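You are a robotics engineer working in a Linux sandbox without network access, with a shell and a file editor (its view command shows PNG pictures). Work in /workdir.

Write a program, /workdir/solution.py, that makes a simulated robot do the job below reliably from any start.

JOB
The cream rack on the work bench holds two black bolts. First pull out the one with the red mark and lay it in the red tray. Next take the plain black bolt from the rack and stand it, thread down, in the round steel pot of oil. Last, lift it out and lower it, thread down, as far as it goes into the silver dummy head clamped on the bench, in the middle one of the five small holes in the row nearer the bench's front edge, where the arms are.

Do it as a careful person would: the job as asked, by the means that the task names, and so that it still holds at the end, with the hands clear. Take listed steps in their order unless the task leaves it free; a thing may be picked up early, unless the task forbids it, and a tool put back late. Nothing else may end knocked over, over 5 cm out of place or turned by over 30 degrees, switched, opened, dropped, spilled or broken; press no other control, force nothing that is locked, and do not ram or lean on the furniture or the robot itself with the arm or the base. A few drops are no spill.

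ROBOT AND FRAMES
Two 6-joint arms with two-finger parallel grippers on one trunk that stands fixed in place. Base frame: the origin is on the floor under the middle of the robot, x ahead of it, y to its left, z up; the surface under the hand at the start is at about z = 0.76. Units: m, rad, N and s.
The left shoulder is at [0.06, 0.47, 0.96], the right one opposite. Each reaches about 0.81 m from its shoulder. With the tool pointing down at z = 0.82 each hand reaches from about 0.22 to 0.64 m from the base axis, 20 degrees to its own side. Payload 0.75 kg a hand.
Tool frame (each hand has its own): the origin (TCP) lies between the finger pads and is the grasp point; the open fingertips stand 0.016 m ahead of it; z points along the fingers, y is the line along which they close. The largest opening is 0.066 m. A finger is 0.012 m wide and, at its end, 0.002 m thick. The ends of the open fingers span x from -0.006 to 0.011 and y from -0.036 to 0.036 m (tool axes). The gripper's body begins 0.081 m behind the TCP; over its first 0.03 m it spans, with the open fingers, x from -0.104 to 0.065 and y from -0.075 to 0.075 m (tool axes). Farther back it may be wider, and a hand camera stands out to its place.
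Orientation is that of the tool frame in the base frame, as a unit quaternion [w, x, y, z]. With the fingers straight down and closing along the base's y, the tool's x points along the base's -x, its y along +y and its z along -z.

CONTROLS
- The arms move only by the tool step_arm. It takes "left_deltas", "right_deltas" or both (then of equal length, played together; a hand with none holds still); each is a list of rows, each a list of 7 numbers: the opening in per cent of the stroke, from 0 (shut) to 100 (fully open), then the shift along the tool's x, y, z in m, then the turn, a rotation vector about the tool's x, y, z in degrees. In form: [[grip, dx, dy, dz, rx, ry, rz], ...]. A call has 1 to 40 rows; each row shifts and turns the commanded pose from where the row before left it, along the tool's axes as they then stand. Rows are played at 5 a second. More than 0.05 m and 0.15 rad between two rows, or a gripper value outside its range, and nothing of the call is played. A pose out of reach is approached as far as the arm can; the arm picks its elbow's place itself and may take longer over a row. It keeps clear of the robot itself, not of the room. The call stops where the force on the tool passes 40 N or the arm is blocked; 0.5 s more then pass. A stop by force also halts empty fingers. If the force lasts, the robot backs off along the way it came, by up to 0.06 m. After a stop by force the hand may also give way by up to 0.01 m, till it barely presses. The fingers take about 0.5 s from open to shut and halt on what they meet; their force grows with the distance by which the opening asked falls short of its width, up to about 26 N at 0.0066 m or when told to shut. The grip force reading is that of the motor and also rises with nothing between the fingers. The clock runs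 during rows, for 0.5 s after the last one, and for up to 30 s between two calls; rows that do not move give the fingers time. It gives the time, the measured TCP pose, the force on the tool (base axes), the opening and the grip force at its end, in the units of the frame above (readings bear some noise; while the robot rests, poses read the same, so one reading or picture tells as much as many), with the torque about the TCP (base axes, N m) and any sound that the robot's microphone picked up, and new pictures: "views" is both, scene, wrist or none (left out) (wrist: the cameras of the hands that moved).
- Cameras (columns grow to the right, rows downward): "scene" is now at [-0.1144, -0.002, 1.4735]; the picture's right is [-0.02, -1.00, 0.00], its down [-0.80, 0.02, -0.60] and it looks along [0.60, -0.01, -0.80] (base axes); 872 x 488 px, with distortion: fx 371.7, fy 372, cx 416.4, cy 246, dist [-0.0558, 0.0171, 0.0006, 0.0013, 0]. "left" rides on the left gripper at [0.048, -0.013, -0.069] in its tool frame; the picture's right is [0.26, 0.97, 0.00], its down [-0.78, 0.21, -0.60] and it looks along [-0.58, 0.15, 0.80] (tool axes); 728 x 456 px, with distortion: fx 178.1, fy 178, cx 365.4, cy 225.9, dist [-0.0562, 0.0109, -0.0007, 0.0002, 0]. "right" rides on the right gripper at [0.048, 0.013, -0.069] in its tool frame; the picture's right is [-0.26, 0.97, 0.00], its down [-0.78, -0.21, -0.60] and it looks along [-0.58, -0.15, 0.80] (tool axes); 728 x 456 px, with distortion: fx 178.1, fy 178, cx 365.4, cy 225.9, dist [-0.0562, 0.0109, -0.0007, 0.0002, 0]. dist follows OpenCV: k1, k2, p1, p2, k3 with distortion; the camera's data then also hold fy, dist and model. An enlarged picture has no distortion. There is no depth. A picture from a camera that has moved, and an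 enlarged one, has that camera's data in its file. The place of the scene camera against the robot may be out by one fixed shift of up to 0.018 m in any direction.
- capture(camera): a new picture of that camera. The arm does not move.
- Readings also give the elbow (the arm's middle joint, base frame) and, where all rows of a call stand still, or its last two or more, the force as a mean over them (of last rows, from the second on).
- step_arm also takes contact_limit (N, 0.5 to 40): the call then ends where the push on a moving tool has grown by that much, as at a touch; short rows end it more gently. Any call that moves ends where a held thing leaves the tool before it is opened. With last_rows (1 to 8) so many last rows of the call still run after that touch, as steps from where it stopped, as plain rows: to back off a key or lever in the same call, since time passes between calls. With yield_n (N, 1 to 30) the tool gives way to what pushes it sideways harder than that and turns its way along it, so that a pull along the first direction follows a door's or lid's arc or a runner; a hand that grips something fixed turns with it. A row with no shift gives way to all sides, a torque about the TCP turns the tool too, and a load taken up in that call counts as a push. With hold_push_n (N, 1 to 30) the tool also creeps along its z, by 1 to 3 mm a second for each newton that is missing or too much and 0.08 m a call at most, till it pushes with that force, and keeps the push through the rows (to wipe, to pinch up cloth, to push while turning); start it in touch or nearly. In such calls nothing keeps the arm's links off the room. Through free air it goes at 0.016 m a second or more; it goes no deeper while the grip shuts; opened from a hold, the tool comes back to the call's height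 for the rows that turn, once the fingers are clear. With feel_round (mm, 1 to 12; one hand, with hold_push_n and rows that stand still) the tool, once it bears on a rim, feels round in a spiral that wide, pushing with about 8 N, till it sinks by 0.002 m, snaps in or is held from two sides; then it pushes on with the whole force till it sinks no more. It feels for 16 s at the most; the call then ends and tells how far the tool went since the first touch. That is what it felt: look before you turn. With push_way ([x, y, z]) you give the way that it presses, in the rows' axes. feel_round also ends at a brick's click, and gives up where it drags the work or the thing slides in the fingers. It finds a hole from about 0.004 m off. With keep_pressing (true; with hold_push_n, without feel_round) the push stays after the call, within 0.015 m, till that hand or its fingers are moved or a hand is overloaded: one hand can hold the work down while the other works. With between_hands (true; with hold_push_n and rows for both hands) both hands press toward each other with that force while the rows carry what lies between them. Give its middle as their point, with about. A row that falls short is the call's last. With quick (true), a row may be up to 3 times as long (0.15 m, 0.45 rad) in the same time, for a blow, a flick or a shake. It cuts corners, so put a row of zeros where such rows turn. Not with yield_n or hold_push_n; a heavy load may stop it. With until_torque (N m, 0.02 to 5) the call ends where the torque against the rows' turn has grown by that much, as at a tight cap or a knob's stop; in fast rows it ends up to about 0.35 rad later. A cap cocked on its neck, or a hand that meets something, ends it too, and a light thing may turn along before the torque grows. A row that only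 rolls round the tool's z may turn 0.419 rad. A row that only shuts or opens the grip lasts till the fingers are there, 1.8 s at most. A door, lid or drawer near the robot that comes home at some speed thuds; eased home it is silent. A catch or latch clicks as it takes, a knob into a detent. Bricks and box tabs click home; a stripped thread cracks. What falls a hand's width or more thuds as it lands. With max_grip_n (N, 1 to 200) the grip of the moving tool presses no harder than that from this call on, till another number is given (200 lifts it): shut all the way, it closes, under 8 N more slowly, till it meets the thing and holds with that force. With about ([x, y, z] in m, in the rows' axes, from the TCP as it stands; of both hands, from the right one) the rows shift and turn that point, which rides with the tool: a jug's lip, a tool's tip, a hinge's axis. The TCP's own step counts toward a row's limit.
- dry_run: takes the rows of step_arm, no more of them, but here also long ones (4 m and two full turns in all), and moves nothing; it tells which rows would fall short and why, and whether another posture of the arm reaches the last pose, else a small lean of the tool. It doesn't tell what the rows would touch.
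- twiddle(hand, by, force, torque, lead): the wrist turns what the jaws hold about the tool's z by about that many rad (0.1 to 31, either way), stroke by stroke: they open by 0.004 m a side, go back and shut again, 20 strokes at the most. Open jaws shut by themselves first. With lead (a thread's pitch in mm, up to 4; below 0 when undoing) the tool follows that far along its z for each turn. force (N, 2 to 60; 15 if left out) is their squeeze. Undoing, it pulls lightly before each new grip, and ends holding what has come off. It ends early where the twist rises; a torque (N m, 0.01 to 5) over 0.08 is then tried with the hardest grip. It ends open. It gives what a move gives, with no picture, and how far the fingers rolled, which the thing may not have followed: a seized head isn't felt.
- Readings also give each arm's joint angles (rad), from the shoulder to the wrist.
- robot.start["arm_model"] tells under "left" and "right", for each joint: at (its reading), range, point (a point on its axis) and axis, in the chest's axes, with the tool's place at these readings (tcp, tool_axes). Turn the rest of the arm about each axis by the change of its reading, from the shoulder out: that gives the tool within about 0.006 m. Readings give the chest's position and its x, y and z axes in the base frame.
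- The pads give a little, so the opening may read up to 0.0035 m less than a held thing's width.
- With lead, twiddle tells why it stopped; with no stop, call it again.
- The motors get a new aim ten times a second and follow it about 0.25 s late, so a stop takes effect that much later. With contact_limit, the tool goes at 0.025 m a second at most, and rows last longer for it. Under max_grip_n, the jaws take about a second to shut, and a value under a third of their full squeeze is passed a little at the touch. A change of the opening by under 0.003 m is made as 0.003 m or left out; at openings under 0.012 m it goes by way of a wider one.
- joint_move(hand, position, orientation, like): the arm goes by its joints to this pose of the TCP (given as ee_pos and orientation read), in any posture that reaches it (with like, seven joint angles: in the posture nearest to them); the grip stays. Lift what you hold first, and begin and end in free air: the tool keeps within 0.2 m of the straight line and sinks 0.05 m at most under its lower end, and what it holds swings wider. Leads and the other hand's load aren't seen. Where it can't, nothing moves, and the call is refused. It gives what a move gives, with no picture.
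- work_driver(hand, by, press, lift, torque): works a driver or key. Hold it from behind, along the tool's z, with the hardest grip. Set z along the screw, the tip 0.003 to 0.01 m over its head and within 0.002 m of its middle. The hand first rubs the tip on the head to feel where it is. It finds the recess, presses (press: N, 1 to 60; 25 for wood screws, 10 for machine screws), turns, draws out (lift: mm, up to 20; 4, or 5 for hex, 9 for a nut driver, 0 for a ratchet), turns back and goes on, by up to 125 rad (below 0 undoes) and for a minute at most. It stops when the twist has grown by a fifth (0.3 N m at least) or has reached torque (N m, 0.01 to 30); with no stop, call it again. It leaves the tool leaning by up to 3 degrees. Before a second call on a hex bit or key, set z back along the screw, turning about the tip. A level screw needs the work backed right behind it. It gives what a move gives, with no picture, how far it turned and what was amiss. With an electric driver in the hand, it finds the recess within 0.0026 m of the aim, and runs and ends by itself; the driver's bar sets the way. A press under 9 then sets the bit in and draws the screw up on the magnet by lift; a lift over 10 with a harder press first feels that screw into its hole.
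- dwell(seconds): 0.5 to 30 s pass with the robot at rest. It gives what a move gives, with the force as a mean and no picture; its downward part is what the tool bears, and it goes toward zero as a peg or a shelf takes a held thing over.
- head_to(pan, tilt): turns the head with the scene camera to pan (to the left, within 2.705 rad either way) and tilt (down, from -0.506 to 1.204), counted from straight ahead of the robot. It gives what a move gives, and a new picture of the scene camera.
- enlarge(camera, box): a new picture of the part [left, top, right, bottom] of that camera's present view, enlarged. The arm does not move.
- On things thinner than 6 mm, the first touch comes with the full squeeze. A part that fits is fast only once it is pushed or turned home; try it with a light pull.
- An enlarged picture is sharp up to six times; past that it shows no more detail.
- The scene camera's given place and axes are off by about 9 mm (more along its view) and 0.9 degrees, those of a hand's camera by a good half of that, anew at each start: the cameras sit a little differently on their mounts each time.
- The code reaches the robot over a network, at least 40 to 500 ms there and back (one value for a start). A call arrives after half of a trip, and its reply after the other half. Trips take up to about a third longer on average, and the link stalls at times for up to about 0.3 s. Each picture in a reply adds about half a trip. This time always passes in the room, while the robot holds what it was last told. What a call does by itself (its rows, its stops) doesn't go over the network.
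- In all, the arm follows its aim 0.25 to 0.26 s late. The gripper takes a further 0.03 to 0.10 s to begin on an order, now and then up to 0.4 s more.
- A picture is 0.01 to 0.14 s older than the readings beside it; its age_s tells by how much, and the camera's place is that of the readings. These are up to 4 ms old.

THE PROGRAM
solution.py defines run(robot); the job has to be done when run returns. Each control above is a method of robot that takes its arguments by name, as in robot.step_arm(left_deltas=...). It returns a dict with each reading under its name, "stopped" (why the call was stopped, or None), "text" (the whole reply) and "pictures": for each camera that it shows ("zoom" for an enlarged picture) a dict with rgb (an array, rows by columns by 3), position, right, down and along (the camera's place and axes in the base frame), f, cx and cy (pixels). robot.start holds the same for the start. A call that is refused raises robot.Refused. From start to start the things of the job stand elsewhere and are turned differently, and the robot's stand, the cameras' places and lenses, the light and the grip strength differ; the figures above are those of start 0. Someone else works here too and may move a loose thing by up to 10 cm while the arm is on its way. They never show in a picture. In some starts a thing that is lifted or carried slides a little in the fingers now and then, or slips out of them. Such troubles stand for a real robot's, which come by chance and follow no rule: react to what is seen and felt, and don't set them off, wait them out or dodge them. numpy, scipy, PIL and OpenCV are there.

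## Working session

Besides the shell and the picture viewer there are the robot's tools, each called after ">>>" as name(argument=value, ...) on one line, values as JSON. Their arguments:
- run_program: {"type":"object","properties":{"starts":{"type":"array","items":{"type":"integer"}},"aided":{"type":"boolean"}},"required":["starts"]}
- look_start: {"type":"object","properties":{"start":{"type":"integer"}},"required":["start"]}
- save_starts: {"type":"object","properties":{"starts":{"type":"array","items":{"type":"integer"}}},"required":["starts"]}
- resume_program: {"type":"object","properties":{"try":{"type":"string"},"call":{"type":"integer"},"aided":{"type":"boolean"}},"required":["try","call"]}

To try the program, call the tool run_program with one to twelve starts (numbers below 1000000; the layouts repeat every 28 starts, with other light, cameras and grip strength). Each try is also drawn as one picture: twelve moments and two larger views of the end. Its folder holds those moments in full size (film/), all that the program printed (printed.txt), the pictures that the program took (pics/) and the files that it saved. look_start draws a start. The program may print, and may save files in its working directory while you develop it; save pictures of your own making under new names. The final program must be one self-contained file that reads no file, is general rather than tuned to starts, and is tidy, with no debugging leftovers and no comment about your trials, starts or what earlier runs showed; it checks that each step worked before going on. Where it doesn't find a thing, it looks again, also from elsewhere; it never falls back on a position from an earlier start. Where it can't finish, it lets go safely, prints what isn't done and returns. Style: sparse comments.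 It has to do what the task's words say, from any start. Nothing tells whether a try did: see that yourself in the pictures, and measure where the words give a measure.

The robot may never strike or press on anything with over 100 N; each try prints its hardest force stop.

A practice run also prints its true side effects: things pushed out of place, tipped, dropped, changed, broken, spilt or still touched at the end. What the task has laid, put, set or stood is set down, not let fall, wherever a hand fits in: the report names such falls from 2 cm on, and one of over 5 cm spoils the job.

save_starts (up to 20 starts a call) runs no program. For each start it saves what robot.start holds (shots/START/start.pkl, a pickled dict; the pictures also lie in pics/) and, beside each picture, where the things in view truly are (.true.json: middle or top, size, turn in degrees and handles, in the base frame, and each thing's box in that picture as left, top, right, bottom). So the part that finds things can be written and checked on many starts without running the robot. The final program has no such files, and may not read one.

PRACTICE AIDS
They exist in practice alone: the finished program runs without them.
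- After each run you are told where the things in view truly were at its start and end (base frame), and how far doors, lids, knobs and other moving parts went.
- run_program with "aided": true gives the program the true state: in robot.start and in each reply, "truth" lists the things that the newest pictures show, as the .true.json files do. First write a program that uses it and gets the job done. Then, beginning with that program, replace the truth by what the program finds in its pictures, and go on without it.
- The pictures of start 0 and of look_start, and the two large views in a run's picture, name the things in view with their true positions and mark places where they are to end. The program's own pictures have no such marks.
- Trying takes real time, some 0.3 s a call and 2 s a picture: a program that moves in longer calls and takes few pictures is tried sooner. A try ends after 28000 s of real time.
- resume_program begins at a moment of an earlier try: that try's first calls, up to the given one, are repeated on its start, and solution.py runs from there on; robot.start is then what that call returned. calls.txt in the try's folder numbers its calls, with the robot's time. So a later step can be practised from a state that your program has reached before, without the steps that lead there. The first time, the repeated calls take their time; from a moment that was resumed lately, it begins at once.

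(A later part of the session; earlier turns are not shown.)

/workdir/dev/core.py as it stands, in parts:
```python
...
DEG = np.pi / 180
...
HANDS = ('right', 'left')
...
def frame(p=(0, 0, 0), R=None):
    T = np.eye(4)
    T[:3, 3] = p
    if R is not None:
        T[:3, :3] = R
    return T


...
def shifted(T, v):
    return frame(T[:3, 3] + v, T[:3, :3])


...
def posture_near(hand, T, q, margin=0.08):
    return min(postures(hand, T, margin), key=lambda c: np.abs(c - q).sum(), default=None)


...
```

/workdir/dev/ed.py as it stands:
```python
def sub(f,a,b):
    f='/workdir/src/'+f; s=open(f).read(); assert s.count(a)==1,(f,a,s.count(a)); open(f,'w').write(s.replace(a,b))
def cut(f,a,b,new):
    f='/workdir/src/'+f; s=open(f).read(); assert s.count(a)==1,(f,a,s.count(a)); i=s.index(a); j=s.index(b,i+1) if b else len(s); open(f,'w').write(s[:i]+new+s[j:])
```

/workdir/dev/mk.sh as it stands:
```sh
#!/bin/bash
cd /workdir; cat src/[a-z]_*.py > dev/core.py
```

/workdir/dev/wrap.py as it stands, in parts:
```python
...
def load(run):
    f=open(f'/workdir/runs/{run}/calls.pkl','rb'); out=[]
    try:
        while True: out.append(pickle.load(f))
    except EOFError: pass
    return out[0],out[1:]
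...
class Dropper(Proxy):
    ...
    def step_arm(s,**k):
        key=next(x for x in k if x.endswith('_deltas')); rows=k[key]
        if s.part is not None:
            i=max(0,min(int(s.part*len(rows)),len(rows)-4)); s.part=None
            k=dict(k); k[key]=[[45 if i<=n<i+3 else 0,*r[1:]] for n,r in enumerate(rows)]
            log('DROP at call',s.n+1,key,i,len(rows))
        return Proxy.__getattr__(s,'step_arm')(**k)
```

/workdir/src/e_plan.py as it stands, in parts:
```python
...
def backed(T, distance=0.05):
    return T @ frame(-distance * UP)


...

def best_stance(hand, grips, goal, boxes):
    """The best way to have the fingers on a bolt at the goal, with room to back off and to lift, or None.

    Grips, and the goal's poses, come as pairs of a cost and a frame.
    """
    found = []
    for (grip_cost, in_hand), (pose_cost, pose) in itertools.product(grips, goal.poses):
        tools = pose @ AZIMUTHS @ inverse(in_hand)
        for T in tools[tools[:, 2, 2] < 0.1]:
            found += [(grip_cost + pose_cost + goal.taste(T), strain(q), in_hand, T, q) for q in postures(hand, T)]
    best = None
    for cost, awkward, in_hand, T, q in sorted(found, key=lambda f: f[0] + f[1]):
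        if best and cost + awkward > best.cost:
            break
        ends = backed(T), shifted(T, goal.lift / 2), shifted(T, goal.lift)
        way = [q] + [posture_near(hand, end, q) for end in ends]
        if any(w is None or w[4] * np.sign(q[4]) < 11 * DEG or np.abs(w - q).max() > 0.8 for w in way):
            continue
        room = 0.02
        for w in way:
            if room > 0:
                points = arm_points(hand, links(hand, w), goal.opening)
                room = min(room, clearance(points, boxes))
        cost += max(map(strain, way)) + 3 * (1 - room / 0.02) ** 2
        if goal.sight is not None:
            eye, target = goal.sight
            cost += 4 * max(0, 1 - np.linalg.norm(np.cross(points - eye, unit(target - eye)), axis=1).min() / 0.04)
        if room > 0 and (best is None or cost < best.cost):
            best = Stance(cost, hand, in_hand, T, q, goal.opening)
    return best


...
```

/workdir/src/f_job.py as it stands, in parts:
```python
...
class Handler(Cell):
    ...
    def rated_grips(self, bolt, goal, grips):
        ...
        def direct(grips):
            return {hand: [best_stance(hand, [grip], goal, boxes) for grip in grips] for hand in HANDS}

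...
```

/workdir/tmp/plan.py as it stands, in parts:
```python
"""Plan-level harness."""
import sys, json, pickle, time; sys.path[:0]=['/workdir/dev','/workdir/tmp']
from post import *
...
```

>>> run_program(starts=[204,513,822,1], aided=true)

```text
start 204: the program ran to its end; ended at 362 s after 195 calls; force stops 0; side effects: none; picture: runs/040_start204/film.png
truly, at the start (base frame, m): red-marked reject bolt middle [0.55, -0.312, 0.837], turned 48.0 degrees; reject tray top [0.292, 0.096, 0.764], turned -51.0 degrees; head bolt middle [0.5, -0.268, 0.837], turned -90.0 degrees; steel oil pot middle [0.301, -0.235, 0.79], turned -142.0 degrees; red parts tray middle [0.292, 0.096, 0.78], turned -51.0 degrees; black run-in button middle [0.515, -0.403, 0.836], slid to -0.0 (shut 0.0, open 0.004); green run-out button middle [0.515, -0.463, 0.836], slid to -0.0 (shut 0.0, open 0.004); bolt rack middle [0.6, -0.29, 0.79], turned -90.0 degrees; dummy head on the bench middle [0.63, 0.033, 0.843], turned -90.0 degrees; main switch middle [0.655, -0.433, 0.844], turned to 90.0 degrees (shut 0.0, open 90.0); probe tool zero button middle [0.518, 0.403, 1.016], slid to -0.0 (shut 0.0, open 0.004)
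truly, at the end (base frame, m): red-marked reject bolt middle [0.288, 0.097, 0.771], turned -132.0 degrees; reject tray top [0.292, 0.096, 0.764], turned -51.0 degrees; head bolt middle [0.582, 0.044, 0.843], turned -106.0 degrees; steel oil pot middle [0.301, -0.235, 0.79], turned -142.0 degrees; probe tool zero button middle [0.518, 0.403, 1.016], slid to -0.0 (shut 0.0, open 0.004); probe tool slide switch middle [0.518, 0.447, 1.016], slid to 0.0 (shut 0.0, open 0.012); multi-probe tool middle [0.531, 0.535, 0.973], turned -90.0 degrees; right seat foot middle [0.52, 0.391, 0.89], slid to -0.0 (shut 0.0, open 0.003); fourth probe middle [0.52, 0.439, 0.845], slid to -0.0 (shut 0.0, open 0.014); black run-in button middle [0.515, -0.403, 0.836], slid to -0.0 (shut 0.0, open 0.004); green run-out button middle [0.515, -0.463, 0.836], slid to -0.0 (shut 0.0, open 0.004); third probe middle [0.52, 0.535, 0.845], slid to -0.0 (shut 0.0, open 0.014); second probe middle [0.52, 0.631, 0.845], slid to -0.0 (shut 0.0, open 0.014); main switch middle [0.655, -0.433, 0.844], turned to 90.0 degrees (shut 0.0, open 90.0)
truly, parts that move: black run-in button slides from 0 (shut) to 4 (open) mm: -0 at the start, -0 to -0 on the way, -0 at the end; green run-out button slides from 0 (shut) to 4 (open) mm: -0 at the start, -0 to -0 on the way, -0 at the end; main switch turns from 0 (shut) to 90 (open) degrees: 90 at the start, 90 to 90 on the way, 90 at the end; probe tool zero button slides from 0 (shut) to 4 (open) mm: -0 at the start, -0 to -0 on the way, -0 at the end; probe tool slide switch slides from 0 (shut) to 12 (open) mm: 0 at the start, 0 to 0 on the way, 0 at the end; right seat foot slides from 0 (shut) to 3 (open) mm: -0 at the start, -0 to -0 on the way, -0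 at the end; fourth probe slides from 0 (shut) to 14 (open) mm: -0 at the start, -0 to -0 on the way, -0 at the end; fifth probe slides from 0 (shut) to 14 (open) mm: -0 at the start, -0 to -0 on the way, -0 at the end
Done

start 513: the program ran to its end; ended at 327 s after 176 calls; force stops 0; side effects: none; picture: runs/040_start513/film.png
truly, at the start (base frame, m): red-marked reject bolt middle [0.55, -0.312, 0.837], turned 48.0 degrees; reject tray top [0.388, 0.132, 0.764], turned -47.0 degrees; head bolt middle [0.5, -0.268, 0.837], turned -90.0 degrees; steel oil pot middle [0.363, -0.21, 0.79], turned 71.0 degrees; red parts tray middle [0.388, 0.132, 0.78], turned -47.0 degrees; dummy head on the bench middle [0.63, 0.033, 0.843], turned -90.0 degrees; probe tool zero button middle [0.518, 0.403, 1.016], slid to -0.0 (shut 0.0, open 0.004); black run-in button middle [0.515, -0.403, 0.836], slid to -0.0 (shut 0.0, open 0.004); right seat foot middle [0.52, 0.391, 0.89], slid to -0.0 (shut 0.0, open 0.003); green run-out button middle [0.515, -0.463, 0.836], slid to -0.0 (shut 0.0, open 0.004); probe tool slide switch middle [0.518, 0.447, 1.016], slid to 0.0 (shut 0.0, open 0.012)
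truly, at the end (base frame, m): red-marked reject bolt middle [0.402, 0.146, 0.771], turned -132.0 degrees; reject tray top [0.388, 0.132, 0.764], turned -47.0 degrees; head bolt middle [0.582, 0.045, 0.843], turned -101.0 degrees; steel oil pot middle [0.363, -0.21, 0.79], turned 71.0 degrees; probe tool zero button middle [0.518, 0.403, 1.016], slid to -0.0 (shut 0.0, open 0.004); probe tool slide switch middle [0.518, 0.447, 1.016], slid to 0.0 (shut 0.0, open 0.012); multi-probe tool middle [0.531, 0.535, 0.973], turned -90.0 degrees; right seat foot middle [0.52, 0.391, 0.89], slid to -0.0 (shut 0.0, open 0.003); fourth probe middle [0.52, 0.439, 0.845], slid to -0.0 (shut 0.0, open 0.014); black run-in button middle [0.515, -0.403, 0.836], slid to -0.0 (shut 0.0, open 0.004); green run-out button middle [0.515, -0.463, 0.836], slid to -0.0 (shut 0.0, open 0.004); third probe middle [0.52, 0.535, 0.845], slid to -0.0 (shut 0.0, open 0.014); second probe middle [0.52, 0.631, 0.845], slid to -0.0 (shut 0.0, open 0.014); main switch middle [0.655, -0.433, 0.844], turned to 90.0 degrees (shut 0.0, open 90.0); red parts tray middle [0.388, 0.132, 0.78], turned -47.0 degrees
truly, parts that move: probe tool zero button slides from 0 (shut) to 4 (open) mm: -0 at the start, -0 to -0 on the way, -0 at the end; black run-in button slides from 0 (shut) to 4 (open) mm: -0 at the start, -0 to -0 on the way, -0 at the end; right seat foot slides from 0 (shut) to 3 (open) mm: -0 at the start, -0 to -0 on the way, -0 at the end; green run-out button slides from 0 (shut) to 4 (open) mm: -0 at the start, -0 to -0 on the way, -0 at the end; probe tool slide switch slides from 0 (shut) to 12 (open) mm: 0 at the start, 0 to 0 on the way, 0 at the end; main switch turns from 0 (shut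) to 90 (open) degrees: 90 at the start, 90 to 90 on the way, 90 at the end; fourth probe slides from 0 (shut) to 14 (open) mm: -0 at the start, -0 to -0 on the way, -0 at the end; third probe slides from 0 (shut) to 14 (open) mm: -0 at the start, -0 to -0 on the way, -0 at the end
Done

start 822: the program ran to its end; ended at 876 s after 411 calls; force stops 0; side effects: none; picture: runs/040_start822/film.png
truly, at the start (base frame, m): red-marked reject bolt middle [0.55, -0.312, 0.837], turned 48.0 degrees; reject tray top [0.327, 0.067, 0.764], turned -105.0 degrees; head bolt middle [0.5, -0.268, 0.837], turned -90.0 degrees; steel oil pot middle [0.42, -0.184, 0.79], turned 8.0 degrees; red parts tray middle [0.327, 0.067, 0.78], turned -105.0 degrees; dummy head on the bench middle [0.63, 0.033, 0.843], turned -90.0 degrees; black run-in button middle [0.515, -0.403, 0.836], slid to -0.0 (shut 0.0, open 0.004); green run-out button middle [0.515, -0.463, 0.836], slid to -0.0 (shut 0.0, open 0.004); probe tool zero button middle [0.518, 0.403, 1.016], slid to -0.0 (shut 0.0, open 0.004)
truly, at the end (base frame, m): red-marked reject bolt middle [0.325, 0.069, 0.771], turned -173.0 degrees; reject tray top [0.327, 0.067, 0.764], turned -105.0 degrees; head bolt middle [0.583, 0.045, 0.843], turned -21.0 degrees; steel oil pot middle [0.42, -0.184, 0.79], turned 7.0 degrees; dummy head on the bench front row third hole top [0.583, 0.045, 0.772], turned -90.0 degrees; probe tool zero button middle [0.518, 0.403, 1.016], slid to -0.0 (shut 0.0, open 0.004); probe tool slide switch middle [0.518, 0.447, 1.016], slid to 0.0 (shut 0.0, open 0.012); multi-probe tool middle [0.531, 0.535, 0.973], turned -90.0 degrees; right seat foot middle [0.52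, 0.391, 0.89], slid to -0.0 (shut 0.0, open 0.003); fourth probe middle [0.52, 0.439, 0.845], slid to -0.0 (shut 0.0, open 0.014); black run-in button middle [0.515, -0.403, 0.836], slid to -0.0 (shut 0.0, open 0.004); green run-out button middle [0.515, -0.463, 0.836], slid to -0.0 (shut 0.0, open 0.004); third probe middle [0.52, 0.535, 0.845], slid to -0.0 (shut 0.0, open 0.014); second probe middle [0.52, 0.631, 0.845], slid to -0.0 (shut 0.0, open 0.014); main switch middle [0.655, -0.433, 0.844], turned to 90.0 degrees (shut 0.0, open 90.0)
truly, parts that move: black run-in button slides from 0 (shut) to 4 (open) mm: -0 at the start, -0 to -0 on the way, -0 at the end; green run-out button slides from 0 (shut) to 4 (open) mm: -0 at the start, -0 to -0 on the way, -0 at the end; probe tool zero button slides from 0 (shut) to 4 (open) mm: -0 at the start, -0 to -0 on the way, -0 at the end; main switch turns from 0 (shut) to 90 (open) degrees: 90 at the start, 90 to 90 on the way, 90 at the end; probe tool slide switch slides from 0 (shut) to 12 (open) mm: 0 at the start, 0 to 0 on the way, 0 at the end; fourth probe slides from 0 (shut) to 14 (open) mm: -0 at the start, -0 to -0 on the way, -0 at the end; third probe slides from 0 (shut) to 14 (open) mm: -0 at the start, -0 to -0 on the way, -0 at the end; second probe slides from 0 (shut) to 14 (open) mm: -0 at the start, -0 to -0 on the way, -0 at the end
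Trouble: the plain bolt does not show where it was let go
Trouble: the plain bolt cannot be brought to its place
Done

start 1: the program ran to its end; ended at 357 s after 186 calls; force stops 0; side effects: none; picture: runs/040_start1/film.png
truly, at the start (base frame, m): red-marked reject bolt middle [0.55, -0.312, 0.837], turned 48.0 degrees; reject tray top [0.374, -0.024, 0.764], turned 118.0 degrees; head bolt middle [0.5, -0.268, 0.837], turned -90.0 degrees; steel oil pot middle [0.358, -0.262, 0.79], turned 61.0 degrees; red parts tray middle [0.374, -0.024, 0.78], turned 118.0 degrees; dummy head on the bench middle [0.63, 0.033, 0.843], turned -90.0 degrees; black run-in button middle [0.515, -0.403, 0.836], slid to -0.0 (shut 0.0, open 0.004); green run-out button middle [0.515, -0.463, 0.836], slid to -0.0 (shut 0.0, open 0.004); probe tool zero button middle [0.518, 0.403, 1.016], slid to -0.0 (shut 0.0, open 0.004)
truly, at the end (base frame, m): red-marked reject bolt middle [0.372, -0.02, 0.771], turned -145.0 degrees; reject tray top [0.374, -0.024, 0.764], turned 118.0 degrees; head bolt middle [0.582, 0.044, 0.843], turned -88.0 degrees; steel oil pot middle [0.358, -0.262, 0.79], turned 61.0 degrees; probe tool zero button middle [0.518, 0.403, 1.016], slid to -0.0 (shut 0.0, open 0.004); probe tool slide switch middle [0.518, 0.447, 1.016], slid to 0.0 (shut 0.0, open 0.012); multi-probe tool middle [0.531, 0.535, 0.973], turned -90.0 degrees; black run-in button middle [0.515, -0.403, 0.836], slid to -0.0 (shut 0.0, open 0.004); fourth probe middle [0.52, 0.439, 0.845], slid to -0.0 (shut 0.0, open 0.014); green run-out button middle [0.515, -0.463, 0.836], slid to -0.0 (shut 0.0, open 0.004); third probe middle [0.52, 0.535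, 0.845], slid to -0.0 (shut 0.0, open 0.014); second probe middle [0.52, 0.631, 0.845], slid to -0.0 (shut 0.0, open 0.014); main switch middle [0.655, -0.433, 0.844], turned to 90.0 degrees (shut 0.0, open 90.0)
truly, parts that move: black run-in button slides from 0 (shut) to 4 (open) mm: -0 at the start, -0 to -0 on the way, -0 at the end; green run-out button slides from 0 (shut) to 4 (open) mm: -0 at the start, -0 to -0 on the way, -0 at the end; probe tool zero button slides from 0 (shut) to 4 (open) mm: -0 at the start, -0 to -0 on the way, -0 at the end; main switch turns from 0 (shut) to 90 (open) degrees: 90 at the start, 90 to 90 on the way, 90 at the end; probe tool slide switch slides from 0 (shut) to 12 (open) mm: 0 at the start, 0 to 0 on the way, 0 at the end; fourth probe slides from 0 (shut) to 14 (open) mm: -0 at the start, -0 to -0 on the way, -0 at the end; third probe slides from 0 (shut) to 14 (open) mm: -0 at the start, -0 to -0 on the way, -0 at the end; second probe slides from 0 (shut) to 14 (open) mm: -0 at the start, -0 to -0 on the way, -0 at the end
Done
```

```bash
cd /workdir; awk '/== stand_in_pot/{p=1} p' runs/040_start822/log.txt | grep -v 'learn\|  ease\|found\|  grip\|glide\|travel' | cut -c1-190 | head -70; echo; awk '/== set_in_head/{p=1} p' runs/040_start1/log.txt | grep -v 'found\|  grip' | cut -c1-190 | head -40
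```

```text
#107 == stand_in_pot t 220.3
#107 == pick_up t 220.3
#107 seize right cost 1.8 h 96.1 slant 35.0 az 50.0 [ 13.  21. 123. -69. -32.  42.]
#114 measure True [18.9 30. ] plain centre [ 495.7 -267.9  837. ] tilt 0.2 [-0.  -0.2] truth(#114) [ 500. -268.  837.] tilt 0
#120 seized plain centre [ 495.9 -268.1  837. ] tilt 0.2 [-0.2  0. ] grip h 96.0 slant 35.1 ahead 0.6 y 0.0
#126 measure True [19.4 34. ] plain centre [ 414.9 -184.1  922.9] tilt 0.6 [0.6 0.2] grip h 97.5 slant 34.8 ahead 1.6 y 0.2 truth(#126) [ 419. -184.  924.] tilt 0
#133 measure True [13.2 31. ] plain centre [ 413.8 -186.3  846.4] tilt 0.8 [-0.6 -0.5] grip h 97.5 slant 35.7 ahead 0.8 y 0.1 truth(#133) [ 418. -186.  847.] tilt 0
#142 measure False [ 4.9 34. ] plain centre [ 415.5 -185.5  835. ] tilt 0.0 [0. 0.] truth(#142) [ 407. -202.  814.] tilt 49
TROUBLE the plain bolt does not show where it was let go
#148 measure True [14.3 25. ] red-marked centre [321.4  68.6 771.1] tilt 88.1 [  0.3 -57.3] truth(#148) [325.  69. 771.] tilt 88
#148 == search plain centre [ 415.5 -185.5  835. ] tilt 0.0 [0. 0.]
  fit_fallen ['scene', 'right'] [19.6 44.1] [[431.0, -153.0, 764.0], [379.0, -249.0, 855.0]]
#157 searched plain centre [ 404.8 -201.2  809.4] tilt 50.1 [-20.9 -38.7] truth(#155) [ 407. -202.  814.] tilt 49
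#157 == set_in_head t 321.7
#157 == pick_up t 321.7
#157 seize right cost 9.2 h 114.6 slant 35.0 az -19.1 [ 54.  20. 120. 121. -45.   6.]
#163 measure True [15. 30.] plain centre [ 405.8 -206.1  810.9] tilt 52.1 [-19.4 -40.8] truth(#163) [ 407. -202.  814.] tilt 49
#169 seized plain centre [ 404.9 -206.3  810.2] tilt 51.9 [-19.2 -40.8] grip h 113.9 slant 35.3 ahead 4.8 y 0.0
#170 == hand_over t 354.1
#175 measure True [21.1 35. ] plain centre [360.6  57.2 953.7] tilt 4.6 [-1.8 -4.3] grip h 108.3 slant 40.3 ahead 0.3 y -2.5 truth(#175) [366.  56. 952.] tilt 6
#175 seize left cost 13.2 h 65.5 slant 30.0 az -99.3 [-36.  21. 105. -76.  54. 114.]
#181 measure True [22.7 36. ] plain centre [360.   58.1 955.2] tilt 4.6 [-2.7 -3.7] grip h 109.4 slant 39.5 ahead 1.2 y -3.7 truth(#181) [365.  56. 955.] tilt 6
#185 seized plain centre [359.9  57.7 956.3] tilt 4.8 [-3.1 -3.7] grip h 64.5 slant 30.0 ahead 1.4 y -0.0
#188 == hand_over t 395.5
#193 measure True [18.4 28. ] plain centre [361.   58.4 950.1] tilt 2.1 [ 0.6 -2. ] grip h 64.8 slant 27.9 ahead 3.4 y 0.2 truth(#193) [367.  58. 950.] tilt 2
#193 seize right cost 8.6 h 114.6 slant 35.0 az 100.1 [ 48.  30.  76.  57.  50. -81.]
#199 measure True [20.1 33. ] plain centre [361.3  57.6 952.4] tilt 2.0 [ 0.1 -2. ] grip h 63.7 slant 28.0 ahead 3.3 y 0.4 truth(#199) [367.  57. 951.] tilt 2
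#203 seized plain centre [361.6  57.6 952.8] tilt 1.9 [-0.1 -1.9] grip h 113.9 slant 35.1 ahead 4.9 y 0.0
#206 == hand_over t 439.5
#211 measure True [21.8 38. ] plain centre [359.3  60.2 946.6] tilt 0.6 [-0.5  0.2] grip h 117.5 slant 35.0 ahead 4.8 y -0.8 truth(#211) [365.  60. 948.] tilt 0
#211 seize left cost 13.0 h 65.5 slant 30.0 az -79.7 [-41.  14. 116.  85. -33. -62.]
#218 measure True [22. 37.] plain centre [358.8  60.1 948.1] tilt 1.2 [-0.8  0.9] grip h 117.0 slant 34.3 ahead 5.4 y -1.2 truth(#218) [364.  59. 949.] tilt 0
#222 seized plain centre [358.1  59.8 948.8] tilt 1.1 [-0.7  0.8] grip h 64.4 slant 30.2 ahead 2.3 y 0.0
#225 == hand_over t 480.6
#230 measure True [17.4 28. ] plain centre [360.3  58.8 950.3] tilt 0.8 [ 0.2 -0.7] grip h 62.6 slant 29.8 ahead 3.1 y 0.4 truth(#230) [366.  58. 949.] tilt 1
#230 seize right cost 8.4 h 114.6 slant 35.0 az 100.0 [ 48.  30.  76.  57.  50. -81.]
#236 measure True [20.4 35. ] plain centre [360.3  58.6 951.4] tilt 0.5 [-0.1 -0.5] grip h 64.0 slant 29.8 ahead 3.3 y 0.2 truth(#236) [366.  58. 952.] tilt 1
#240 seized plain centre [361.3  58.5 952.3] tilt 0.4 [ 0.  -0.4] grip h 112.2 slant 35.0 ahead 4.0 y 0.0
#244 == hand_over t 521.5
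#249 measure True [22.3 37. ] plain centre [360.5  59.8 950.8] tilt 0.6 [0.5 0.3] grip h 111.5 slant 34.7 ahead 4.6 y 0.6 truth(#249) [366.  60. 950.] tilt 0
#249 seize left cost 13.1 h 65.5 slant 30.0 az -70.3 [-46.  11. 120.  68. -23. -54.]
#256 measure True [22.3 36. ] plain centre [360.3  60.3 951.5] tilt 0.2 [0.1 0.1] grip h 112.4 slant 34.8 ahead 4.6 y 0.1 truth(#256) [366.  60. 951.] tilt 0
#260 seized plain centre [360.5  60.3 951.9] tilt 0.1 [0.  0.1] grip h 64.8 slant 30.1 ahead 1.7 y -0.0
#263 == hand_over t 563.1
#268 measure True [18.2 28. ] plain centre [361.2  60.2 950.7] tilt 0.3 [-0.2  0.3] grip h 64.6 slant 30.4 ahead 1.9 y 0.5 truth(#268) [367.  60. 950.] tilt 0
#268 seize right cost 8.6 h 114.6 slant 35.0 az 99.9 [ 48.  30.  76.  57.  50. -81.]
#274 measure True [20. 33.] plain centre [360.2  59.4 952.8] tilt 0.8 [-0.7  0.3] grip h 63.9 slant 30.3 ahead 2.1 y 0.5 truth(#274) [366.  59. 951.] tilt 0
#278 seized plain centre [359.6  59.2 953.1] tilt 0.7 [-0.7  0.3] grip h 114.4 slant 35.0 ahead 3.8 y -0.0
TROUBLE the plain bolt cannot be brought to its place
#287 measure True [14.4 25. ] red-marked centre [321.4  68.6 771.1] tilt 88.1 [  0.3 -57.3] truth(#287) [325.  69. 771.] tilt 88
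#287 == set_in_head t 613.7
#287 == hand_over t 613.7
#292 measure True [21.6 37. ] plain centre [360.   62.2 951.2] tilt 1.7 [0.6 1.6] grip h 113.6 slant 33.1 ahead 5.7 y 0.2 truth(#292) [365.  61. 949.] tilt 1
#292 seize left cost 13.0 h 65.5 slant 30.0 az -70.6 [-46.  11. 120.  68. -23. -54.]
#299 measure True [22.9 37. ] plain centre [359.5  61.1 951.5] tilt 1.3 [0.6 1.1] grip h 114.9 slant 33.4 ahead 5.2 y 0.2 truth(#299) [365.  61. 951.] tilt 1
#303 seized plain centre [359.5  60.9 952.2] tilt 1.1 [0.4 1. ] grip h 65.0 slant 30.0 ahead 2.3 y -0.0
#306 == hand_over t 656.1
#311 measure True [18.4 29. ] plain centre [361.7  60.7 950. ] tilt 0.3 [-0.3 -0.1] grip h 65.5 slant 30.1 ahead 2.3 y 0.8 truth(#311) [367.  60. 950.] tilt 0
#311 seize right cost 8.5 h 114.6 slant 35.0 az 99.8 [ 48.  30.  76.  57.  50. -81.]
#317 measure True [20.4 33. ] plain centre [361.2  60.3 951.2] tilt 0.7 [-0.6 -0.3] grip h 65.3 slant 29.8 ahead 2.2 y 0.7 truth(#317) [367.  60. 951.] tilt 0
#321 seized plain centre [362.   60.4 951.7] tilt 0.7 [-0.6 -0.3] grip h 114.7 slant 35.0 ahead 4.4 y 0.0
#325 == hand_over t 697.3
#330 measure True [22.2 38. ] plain centre [359.4  60.2 946.4] tilt 0.8 [-0.1  0.8] grip h 116.8 slant 34.5 ahead 5.0 y -0.6 truth(#330) [365.  60. 948.] tilt 1
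#330 seize left cost 13.0 h 65.5 slant 30.0 az -70.1 [-46.  11. 120.  68. -23. -54.]
#337 measure True [22.4 36. ] plain centre [359.4  60.  951.9] tilt 0.7 [0.1 0.6] grip h 114.3 slant 34.5 ahead 4.9 y -0.2 truth(#337) [365.  60. 951.] tilt 1
#341 seized plain centre [360.   60.2 952.7] tilt 0.6 [0.  0.6] grip h 63.8 slant 30.1 ahead 1.4 y -0.0
#344 == hand_over t 738.5
#349 measure True [17.5 28. ] plain centre [361.1  59.7 950.2] tilt 0.3 [0.2 0.3] grip h 64.5 slant 30.3 ahead 2.1 y 0.0 truth(#349) [366.  59. 948.] tilt 0
#349 seize right cost 8.5 h 114.6 slant 35.0 az 100.2 [ 48.  30.  76.  57.  50. -81.]
#355 measure True [19.6 34. ] plain centre [360.4  59.3 949.5] tilt 0.7 [0.5 0.4] grip h 65.6 slant 30.3 ahead 2.0 y -0.7 truth(#355) [366.  59. 949.] tilt 1

#137 == set_in_head t 262.0
#137 == pick_up t 262.0
#137 seize right cost 7.2 h 114.6 slant 35.0 az 59.5 [ 15.   2. 149. -68. -38.  32.]
#140   travel right [  4.  -8. 152. -80. -42.  45.] [ 331. -310.  907.]
#143 measure True [21.4 44. ] plain centre [ 356.1 -268.8  834.6] tilt 0.7 [-0.6  0.2] truth(#143) [ 359. -264.  835.] tilt 0
#144    ease right [ 334.8 -302.3  900.8] miss [-0.9  0.3 -0.2] [-0.1 -0.2  0.4]  F [-9. -4.  3.] 
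#145    glide right [ 351.5 -274.   878.1] miss [-0.8  0.3 -0.1] [ 0.1  0.1 -0.1]  F [-9. -4.  5.] 
#146 seized plain centre [ 355.8 -268.7  834.6] tilt 0.6 [-0.6  0.2] grip h 114.6 slant 35.1 ahead 5.1 y -0.0
#147    glide right [ 353.1 -274.3  960.9] miss [ 1.1 -0.8 -1.3] [-0.3  0.1 -0.2] tip miss [ 0.9 -1.5 -1.3] F [  2.   1. -11.] 
#149   travel right [ 42.  46.  42.  14.  36. -10.] [ 578.   33. 1018.]
#152 measure True [20.7 32. ] plain centre [581.6  38.8 975.4] tilt 0.7 [0.  0.7] grip h 113.2 slant 34.5 ahead 5.8 y 0.5 truth(#152) [584.  45. 975.] tilt 0
#153    ease right [579.   31.4 996.4] miss [ 1.  -1.   1.2] [ 0.2 -0.2 -0.5] tip miss [ 1.4 -0.7  1.2] F [3. 1. 6.] 
#154    ease right [577.2  32.5 994.4] miss [-0.7  0.1 -0.8] [-0.2  0.1 -0.1] tip miss [-1.  -0.4 -0.8] F [4. 2. 6.] 
#155    ease right [578.1  31.8 994. ] miss [ 0.2 -0.6 -1.2] [ 0.3  0.2 -0. ] tip miss [-0.2 -0.1 -1.2] F [5. 3. 5.] 
#158   learn scene True
#158   learn right True
#158 measure True [19.7 32. ] plain centre [583.3  38.6 950.4] tilt 0.4 [ 0.2 -0.3] grip h 114.2 slant 34.4 ahead 6.8 y 0.2 truth(#158) [583.  45. 951.] tilt 1
#159    ease right [577.8  31.5 996.3] miss [0.7 0.5 0. ] [-0.2 -0.  -0. ] tip miss [ 0.8 -0.   0. ] F [5. 2. 5.] 
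#162   learn scene True
#162   learn right True
#162 measure True [19.7 32. ] plain centre [582.2  37.5 952.6] tilt 0.6 [-0.6 -0.2] grip h 113.9 slant 35.2 ahead 5.8 y -0.0 truth(#162) [582.  44. 953.] tilt 0
#163    glide right [578.1  31.5 980.7] miss [ 0.1 -0.2  0.8] [ 0.1 -0.1  0.2] tip miss [0.2 0.  0.8] F [3. 3. 6.] 
#164    glide right [577.9  31.5 949.7] miss [-0.  -0.1  1.8] [-0.1 -0.1  0.1] tip miss [ 0.1 -0.3  1.8] F [3. 1. 5.] 
#165    glide right [578.1  32.  919.7] miss [0.1 0.3 1.8] [0.  0.1 0.2] tip miss [-0.1  0.4  1.8] F [2. 0. 5.] 
#166    glide right [577.8  31.5 893.4] miss [-0.1 -0.2  1. ] [-0.2 -0.2  0. ] tip miss [ 0.2 -0.5  0.9] F [-4. -3.  4.] 
#170    glide right [552.3  -0.3 923.6] miss [ 1.1 -0.9  3.6] [-0.1 -0.2 -0.3]  F [20. 13. -7.] 
#172   travel right [ 12. -29. 111.   0.  89.  -0.] [ 289. -431. 1098.]
#174 measure True [5.2 7. ] plain centre [581.9  37.4 840. ] tilt 0.2 [-0.  -0.2] truth(#174) [582.  44. 843.] tilt 0
#178 measure True [5.3 7. ] plain centre [581.9  37.2 840. ] tilt 0.4 [-0.2 -0.3] truth(#178) [582.  44. 843.] tilt 0
#180 measure True [12.4 23. ] red-marked centre [370.8 -24.3 771.1] tilt 88.1 [ 26.7 -50.7] truth(#180) [372. -20. 771.] tilt 88
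#184 measure True [5.3 7. ] plain centre [582.   37.4 840. ] tilt 0.4 [-0.1 -0.4] truth(#184) [582.  44. 843.] tilt 0
#186 measure True [12.4 23. ] red-marked centre [370.9 -24.4 771.1] tilt 88.1 [ 26.7 -50.7] truth(#186) [372. -20. 771.] tilt 88
```

```bash
cd /workdir/dev; cat > /tmp/e.py <<'E'
import sys; sys.path.insert(0,'/workdir/dev')
from ed import *
sub('e_plan.py',"def best_stance(hand, grips, goal, boxes):","def best_stance(hand, grips, goal, boxes, reserve=0.0):")
sub('e_plan.py',"""    Grips, and the goal's poses, come as pairs of a cost and a frame.
""","""    Grips, and the goal's poses, come as pairs of a cost and a frame. The reserve, in rad, allows for a grip
    that turns out a little different.
""")
sub('e_plan.py',"""        way = [q] + [posture_near(hand, end, q) for end in ends]
        if any(w is None or w[4] * np.sign(q[4]) < 11 * DEG or np.abs(w - q).max() > 0.8 for w in way):
""","""        way = [posture_near(hand, end, q, 0.08 + reserve) for end in ends]
        if any(w is None or w[4] * np.sign(q[4]) < 11 * DEG + reserve / 2 or np.abs(w - q).max() > 0.8 for w in way):
""")
sub('e_plan.py',"ends = backed(T), shifted(T, goal.lift / 2)","ends = T, backed(T), shifted(T, goal.lift / 2)")
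sub('e_plan.py',"if room > 0 and (best is None or cost < best.cost):","if room > 0.015 * reserve and (best is None or cost < best.cost):")
sub('f_job.py',"[best_stance(hand, [grip], goal, boxes) for grip in grips] for hand in HANDS}","[best_stance(hand, [grip], goal, boxes, 0.09) for grip in grips] for hand in HANDS}")
E
python /tmp/e.py; cd ..; bash dev/mk.sh; sed -n '/^#133/,/^#142/p' runs/040_start822/log.txt | cut -c1-200; sed -n 132,141p runs/040_start822/calls.txt
cat > solution.py <<'F'
import numpy as np
def run(robot):
    H='right'
    def show(tag,r=None):
        t=next((x for x in robot.capture(camera=H)['truth'] if x['name']=='head bolt'),None)
        print(tag,t and (t['centre'],t['tilt']),r and (r[H+'_width'],r[H+'_gripper_force'],r[H+'_ee_pos'],r[H+'_contact_force']))
    def grip(o,n=3,**k): return robot.step_arm(views='none',**{H+'_deltas':[[100*o/0.066,0,0,0,0,0,0]]*n},**k)
    show('start',robot.start)
    show('17',grip(0.017))
    show('dwell',robot.dwell(seconds=2))
    show('28',grip(0.028))
F
```

```text
#133 measure True [13.2 31. ] plain centre [ 413.8 -186.3  846.4] tilt 0.8 [-0.6 -0.5] grip h 97.5 slant 35.7 ahead 0.8 y 0.1 truth(#133) [ 418. -186.  847.] tilt 0
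#134    glide right [ 415.3 -187.5  860.8] miss [ 0.6 -0.2  1.3] [ 0.5 -0.1  0.1] tip miss [0.7 0.6 1.4] F [-11.  -6.   4.] 
#135   grip right 0.017 -> 0.0166
#137   grip right 0.028 -> 0.0278
#138    glide right [ 397.6 -222.5  891.1] miss [1.1 0.2 1.3] [ 0.  -0.2 -0.1]  F [12.  6. -7.] 
#139 found pot [ 414.4 -185.2] 0.0 [(139, [0.42, -0.185, 0.79], 7.0)]
#142 measure False [ 4.9 34. ] plain centre [ 415.5 -185.5  835. ] tilt 0.0 [0. 0.] truth(#142) [ 407. -202.  814.] tilt 49
132 274.7 s enlarge
133 275.3 s capture
134 278.5 s step_arm
135 280.0 s step_arm
136 282.8 s dwell
137 284.3 s step_arm
138 286.3 s step_arm
139 286.5 s enlarge
140 288.3 s dwell
141 288.6 s enlarge
```

>>> resume_program(try="040_start822", call=134, aided=true)

```text
start 822: the program ran to its end; ended at 286 s after 7 calls; force stops 0; side effects: none; picture: runs/041_start822/film.png
truly, at the start (base frame, m): red-marked reject bolt middle [0.55, -0.312, 0.837], turned 48.0 degrees; reject tray top [0.327, 0.067, 0.764], turned -105.0 degrees; head bolt middle [0.5, -0.268, 0.837], turned -90.0 degrees; steel oil pot middle [0.42, -0.184, 0.79], turned 8.0 degrees; red parts tray middle [0.327, 0.067, 0.78], turned -105.0 degrees; dummy head on the bench middle [0.63, 0.033, 0.843], turned -90.0 degrees; black run-in button middle [0.515, -0.403, 0.836], slid to -0.0 (shut 0.0, open 0.004); green run-out button middle [0.515, -0.463, 0.836], slid to -0.0 (shut 0.0, open 0.004); probe tool zero button middle [0.518, 0.403, 1.016], slid to -0.0 (shut 0.0, open 0.004)
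truly, at the end (base frame, m): red-marked reject bolt middle [0.325, 0.069, 0.771], turned -173.0 degrees; reject tray top [0.327, 0.067, 0.764], turned -105.0 degrees; head bolt middle [0.42, -0.186, 0.835], turned -77.0 degrees; steel oil pot middle [0.42, -0.184, 0.79], turned 8.0 degrees; bolt rack middle [0.6, -0.29, 0.79], turned -90.0 degrees; black run-in button middle [0.515, -0.403, 0.836], slid to -0.0 (shut 0.0, open 0.004); probe tool zero button middle [0.518, 0.403, 1.016], slid to -0.0 (shut 0.0, open 0.004); probe tool slide switch middle [0.518, 0.447, 1.016], slid to 0.0 (shut 0.0, open 0.012); red parts tray middle [0.327, 0.067, 0.78], turned -105.0 degrees; multi-probe tool middle [0.531, 0.535, 0.973], turned -90.0 degrees; green run-out button middle [0.515, -0.463, 0.836], slid to -0.0 (shut 0.0, open 0.004); dummy head on the bench middle [0.63, 0.033, 0.843], turned -90.0 degrees; right seat foot middle [0.52, 0.391, 0.89], slid to -0.0 (shut 0.0, open 0.003); main switch middle [0.655, -0.433, 0.844], turned to 90.0 degrees (shut 0.0, open 90.0); fourth probe middle [0.52, 0.439, 0.845], slid to -0.0 (shut 0.0, open 0.014); third probe middle [0.52, 0.535, 0.845], slid to -0.0 (shut 0.0, open 0.014)
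truly, parts that move: black run-in button slides from 0 (shut) to 4 (open) mm: -0 at the start, -0 to -0 on the way, -0 at the end; green run-out button slides from 0 (shut) to 4 (open) mm: -0 at the start, -0 to -0 on the way, -0 at the end; probe tool zero button slides from 0 (shut) to 4 (open) mm: -0 at the start, -0 to -0 on the way, -0 at the end; main switch turns from 0 (shut) to 90 (open) degrees: 90 at the start, 90 to 90 on the way, 90 at the end; probe tool slide switch slides from 0 (shut) to 12 (open) mm: 0 at the start, 0 to 0 on the way, 0 at the end; fourth probe slides from 0 (shut) to 14 (open) mm: -0 at the start, -0 to -0 on the way, -0 at the end; third probe slides from 0 (shut) to 14 (open) mm: -0 at the start, -0 to -0 on the way, -0 at the end; second probe slides from 0 (shut) to 14 (open) mm: -0 at the start, -0 to -0 on the way, -0 at the end
start ([0.42, -0.186, 0.835], 0) (0.009, 32.9, [0.4149, -0.1858, 0.8649], [-11.4, -5.2, 5.0])
17 ([0.42, -0.186, 0.835], 0) (0.0166, 0.1, [0.4162, -0.1857, 0.8652], [-6.9, -3.9, 3.3])
dwell ([0.42, -0.186, 0.835], 0) (0.0166, 0.1, [0.4166, -0.1855, 0.8653], [-5.4, -3.2, 3.2])
28 ([0.42, -0.186, 0.835], 0) (0.0278, 0.0, [0.4163, -0.1855, 0.8651], [-5.8, -1.8, 4.5])
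```

```bash
cd /workdir; python - <<'E'
import sys; sys.path.insert(0,'dev')
import wrap
s,c=wrap.load('040_start822'); c=[x for x in c if isinstance(x[2],dict)]
for n in (134,135,136,137,138):
    r=c[n-1][2]; print(n,c[n-1][0],r['t'],[r['right_'+k] for k in ('ee_pos','width','gripper_force','contact_force')],r['text'][:0],[l for l in r['text'].split('\n') if 'sound' in l or 'thud' in l])
E
sed -i "/show('17'/d" solution.py
```

```text
134 step_arm 278.5 [[0.415, -0.1859, 0.8648], 0.009, 32.8, [-11.3, -5.5, 4.2]]  []
135 step_arm 280.0 [[0.4164, -0.1858, 0.8651], 0.0166, 0.1, [-6.3, -3.9, 3.5]]  []
136 dwell 282.8 [[0.4167, -0.1856, 0.8652], 0.0166, 0.1, [-5.1, -1.9, 3.2]]  []
137 step_arm 284.3 [[0.4164, -0.1856, 0.865], 0.0278, 0.0, [-6.2, -0.7, 2.8]]  []
138 step_arm 286.3 [[0.3965, -0.2206, 0.895], 0.0278, 0.0, [11.5, 6.1, -7.3]]  []
```

>>> resume_program(try="040_start822", call=135, aided=true)

```text
start 822: the program ran to its end; ended at 286 s after 5 calls; force stops 0; side effects: bolt is still touched; picture: runs/042_start822/film.png
truly, at the start (base frame, m): red-marked reject bolt middle [0.55, -0.312, 0.837], turned 48.0 degrees; reject tray top [0.327, 0.067, 0.764], turned -105.0 degrees; head bolt middle [0.5, -0.268, 0.837], turned -90.0 degrees; steel oil pot middle [0.42, -0.184, 0.79], turned 8.0 degrees; red parts tray middle [0.327, 0.067, 0.78], turned -105.0 degrees; dummy head on the bench middle [0.63, 0.033, 0.843], turned -90.0 degrees; black run-in button middle [0.515, -0.403, 0.836], slid to -0.0 (shut 0.0, open 0.004); green run-out button middle [0.515, -0.463, 0.836], slid to -0.0 (shut 0.0, open 0.004); probe tool zero button middle [0.518, 0.403, 1.016], slid to -0.0 (shut 0.0, open 0.004)
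truly, at the end (base frame, m): red-marked reject bolt middle [0.325, 0.069, 0.771], turned -173.0 degrees; reject tray top [0.327, 0.067, 0.764], turned -105.0 degrees; head bolt middle [0.423, -0.193, 0.835], turned -76.0 degrees; steel oil pot middle [0.42, -0.184, 0.79], turned 8.0 degrees; bolt rack middle [0.6, -0.29, 0.79], turned -90.0 degrees; black run-in button middle [0.515, -0.403, 0.836], slid to -0.0 (shut 0.0, open 0.004); probe tool zero button middle [0.518, 0.403, 1.016], slid to -0.0 (shut 0.0, open 0.004); probe tool slide switch middle [0.518, 0.447, 1.016], slid to 0.0 (shut 0.0, open 0.012); red parts tray middle [0.327, 0.067, 0.78], turned -105.0 degrees; multi-probe tool middle [0.531, 0.535, 0.973], turned -90.0 degrees; green run-out button middle [0.515, -0.463, 0.836], slid to -0.0 (shut 0.0, open 0.004); dummy head on the bench middle [0.63, 0.033, 0.843], turned -90.0 degrees; right seat foot middle [0.52, 0.391, 0.89], slid to -0.0 (shut 0.0, open 0.003); main switch middle [0.655, -0.433, 0.844], turned to 90.0 degrees (shut 0.0, open 90.0); fourth probe middle [0.52, 0.439, 0.845], slid to -0.0 (shut 0.0, open 0.014); fifth probe middle [0.52, 0.343, 0.845], slid to -0.0 (shut 0.0, open 0.014)
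truly, parts that move: black run-in button slides from 0 (shut) to 4 (open) mm: -0 at the start, -0 to -0 on the way, -0 at the end; green run-out button slides from 0 (shut) to 4 (open) mm: -0 at the start, -0 to -0 on the way, -0 at the end; probe tool zero button slides from 0 (shut) to 4 (open) mm: -0 at the start, -0 to -0 on the way, -0 at the end; probe tool slide switch slides from 0 (shut) to 12 (open) mm: 0 at the start, 0 to 0 on the way, 0 at the end; right seat foot slides from 0 (shut) to 3 (open) mm: -0 at the start, -0 to -0 on the way, -0 at the end; main switch turns from 0 (shut) to 90 (open) degrees: 90 at the start, 90 to 90 on the way, 90 at the end; fourth probe slides from 0 (shut) to 14 (open) mm: -0 at the start, -0 to -0 on the way, -0 at the end; fifth probe slides from 0 (shut) to 14 (open) mm: -0 at the start, -0 to -0 on the way, -0 at the end
start ([0.422, -0.191, 0.835], 5) (0.0166, 0.1, [0.4164, -0.1857, 0.8651], [-7.6, -3.2, 2.6])
dwell ([0.422, -0.191, 0.835], 5) (0.0166, 0.0, [0.4167, -0.1855, 0.8652], [-4.9, -2.8, 2.7])
28 ([0.423, -0.193, 0.835], 6) (0.0278, 0.1, [0.4165, -0.1854, 0.865], [-5.5, -1.9, 3.4])
```

```bash
cd /workdir; cat > dev/rel.py <<'F'
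import numpy as np
from scipy.spatial.transform import Rotation
H='right'
def go(robot,plan):
    w,x,y,z=robot.start[H+'_orientation']; up=Rotation.from_quat([x,y,z,w]).as_matrix()[2]
    def rows(r,**k): return robot.step_arm(views='none',**{H+'_deltas':r},**k)
    def grip(o,n=3,**k): return rows([[100*o/0.066,0,0,0,0,0,0]]*n,**k)
    def state():
        t=next(x for x in robot.capture(camera=H)['truth'] if x['name']=='head bolt')
        return np.array(t['centre']),t['tilt']
    V={'A':lambda:grip(0.017),
       'B':lambda:(grip(0,max_grip_n=3),grip(0.017)),
       'C':lambda:(robot.dwell(seconds=1),grip(0.017)),
       'D':lambda:(grip(0,max_grip_n=3),grip(0.0125),grip(0.017))}
    out=[]
    for v in plan:
        V[v](); c,t=state(); out.append('%s%d'%(v,t))
        grip(0,max_grip_n=200)
        if t>3:
            c,t=state(); out.append('(closed %d)'%t)
            if t>1: break
        m=lambda d:[0,*(d*up).tolist(),0,0,0]
        rows([m(0.006),m(0.006),m(0),m(0)]+[m(-0.003)]*4+[m(0)])
    print(' '.join(out),c)
F
cat > solution.py <<'F'
import sys; sys.path.insert(0,'/workdir/dev')
import rel
def run(robot): rel.go(robot,'B'*30+'C'*20+'A'*30)
F
```

```text
(no output)
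```

>>> resume_program(try="040_start822", call=134, aided=true)

```text
start 822: the program ran to its end; ended at 833 s after 370 calls; force stops 0; side effects: bolt is still touched; picture: runs/043_start822/film.png
truly, at the start (base frame, m): red-marked reject bolt middle [0.55, -0.312, 0.837], turned 48.0 degrees; reject tray top [0.327, 0.067, 0.764], turned -105.0 degrees; head bolt middle [0.5, -0.268, 0.837], turned -90.0 degrees; steel oil pot middle [0.42, -0.184, 0.79], turned 8.0 degrees; red parts tray middle [0.327, 0.067, 0.78], turned -105.0 degrees; dummy head on the bench middle [0.63, 0.033, 0.843], turned -90.0 degrees; black run-in button middle [0.515, -0.403, 0.836], slid to -0.0 (shut 0.0, open 0.004); green run-out button middle [0.515, -0.463, 0.836], slid to -0.0 (shut 0.0, open 0.004); probe tool zero button middle [0.518, 0.403, 1.016], slid to -0.0 (shut 0.0, open 0.004)
truly, at the end (base frame, m): red-marked reject bolt middle [0.325, 0.069, 0.771], turned -173.0 degrees; reject tray top [0.327, 0.067, 0.764], turned -105.0 degrees; head bolt middle [0.426, -0.182, 0.835], turned -76.0 degrees; steel oil pot middle [0.419, -0.183, 0.79], turned 8.0 degrees; bolt rack middle [0.6, -0.29, 0.79], turned -90.0 degrees; black run-in button middle [0.515, -0.403, 0.836], slid to -0.0 (shut 0.0, open 0.004); probe tool zero button middle [0.518, 0.403, 1.016], slid to -0.0 (shut 0.0, open 0.004); probe tool slide switch middle [0.518, 0.447, 1.016], slid to 0.0 (shut 0.0, open 0.012); red parts tray middle [0.327, 0.067, 0.78], turned -105.0 degrees; multi-probe tool middle [0.531, 0.535, 0.973], turned -90.0 degrees; green run-out button middle [0.515, -0.463, 0.836], slid to -0.0 (shut 0.0, open 0.004); dummy head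 on the bench middle [0.63, 0.033, 0.843], turned -90.0 degrees; right seat foot middle [0.52, 0.391, 0.89], slid to -0.0 (shut 0.0, open 0.003); main switch middle [0.655, -0.433, 0.844], turned to 90.0 degrees (shut 0.0, open 90.0); fourth probe middle [0.52, 0.439, 0.845], slid to -0.0 (shut 0.0, open 0.014); fifth probe middle [0.52, 0.343, 0.845], slid to -0.0 (shut 0.0, open 0.014)
truly, parts that move: black run-in button slides from 0 (shut) to 4 (open) mm: -0 at the start, -0 to -0 on the way, -0 at the end; green run-out button slides from 0 (shut) to 4 (open) mm: -0 at the start, -0 to -0 on the way, -0 at the end; probe tool zero button slides from 0 (shut) to 4 (open) mm: -0 at the start, -0 to -0 on the way, -0 at the end; probe tool slide switch slides from 0 (shut) to 12 (open) mm: 0 at the start, 0 to 0 on the way, 0 at the end; right seat foot slides from 0 (shut) to 3 (open) mm: -0 at the start, -0 to -0 on the way, -0 at the end; main switch turns from 0 (shut) to 90 (open) degrees: 90 at the start, 90 to 90 on the way, 90 at the end; fourth probe slides from 0 (shut) to 14 (open) mm: -0 at the start, -0 to -0 on the way, -0 at the end; fifth probe slides from 0 (shut) to 14 (open) mm: -0 at the start, -0 to -0 on the way, -0 at the end
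B0 B1 B0 B0 B0 B0 B0 B0 B0 B0 B0 B1 B0 B0 B0 B0 B0 B0 B0 B0 B0 B0 B0 B0 B0 B0 B0 B0 B0 B0 C0 C0 C0 C0 C0 C0 C0 C0 C0 C0 C0 C0 C0 C0 C0 C0 C0 C0 C0 C0 A0 A0 A0 A0 A0 A0 A0 A0 A0 A0 A0 A0 A0 A0 A0 A0 A0 A0 A0 A0 A0 A0 A0 A0 A0 A0 A0 A0 A0 A0 [ 0.426 -0.183  0.835]
```

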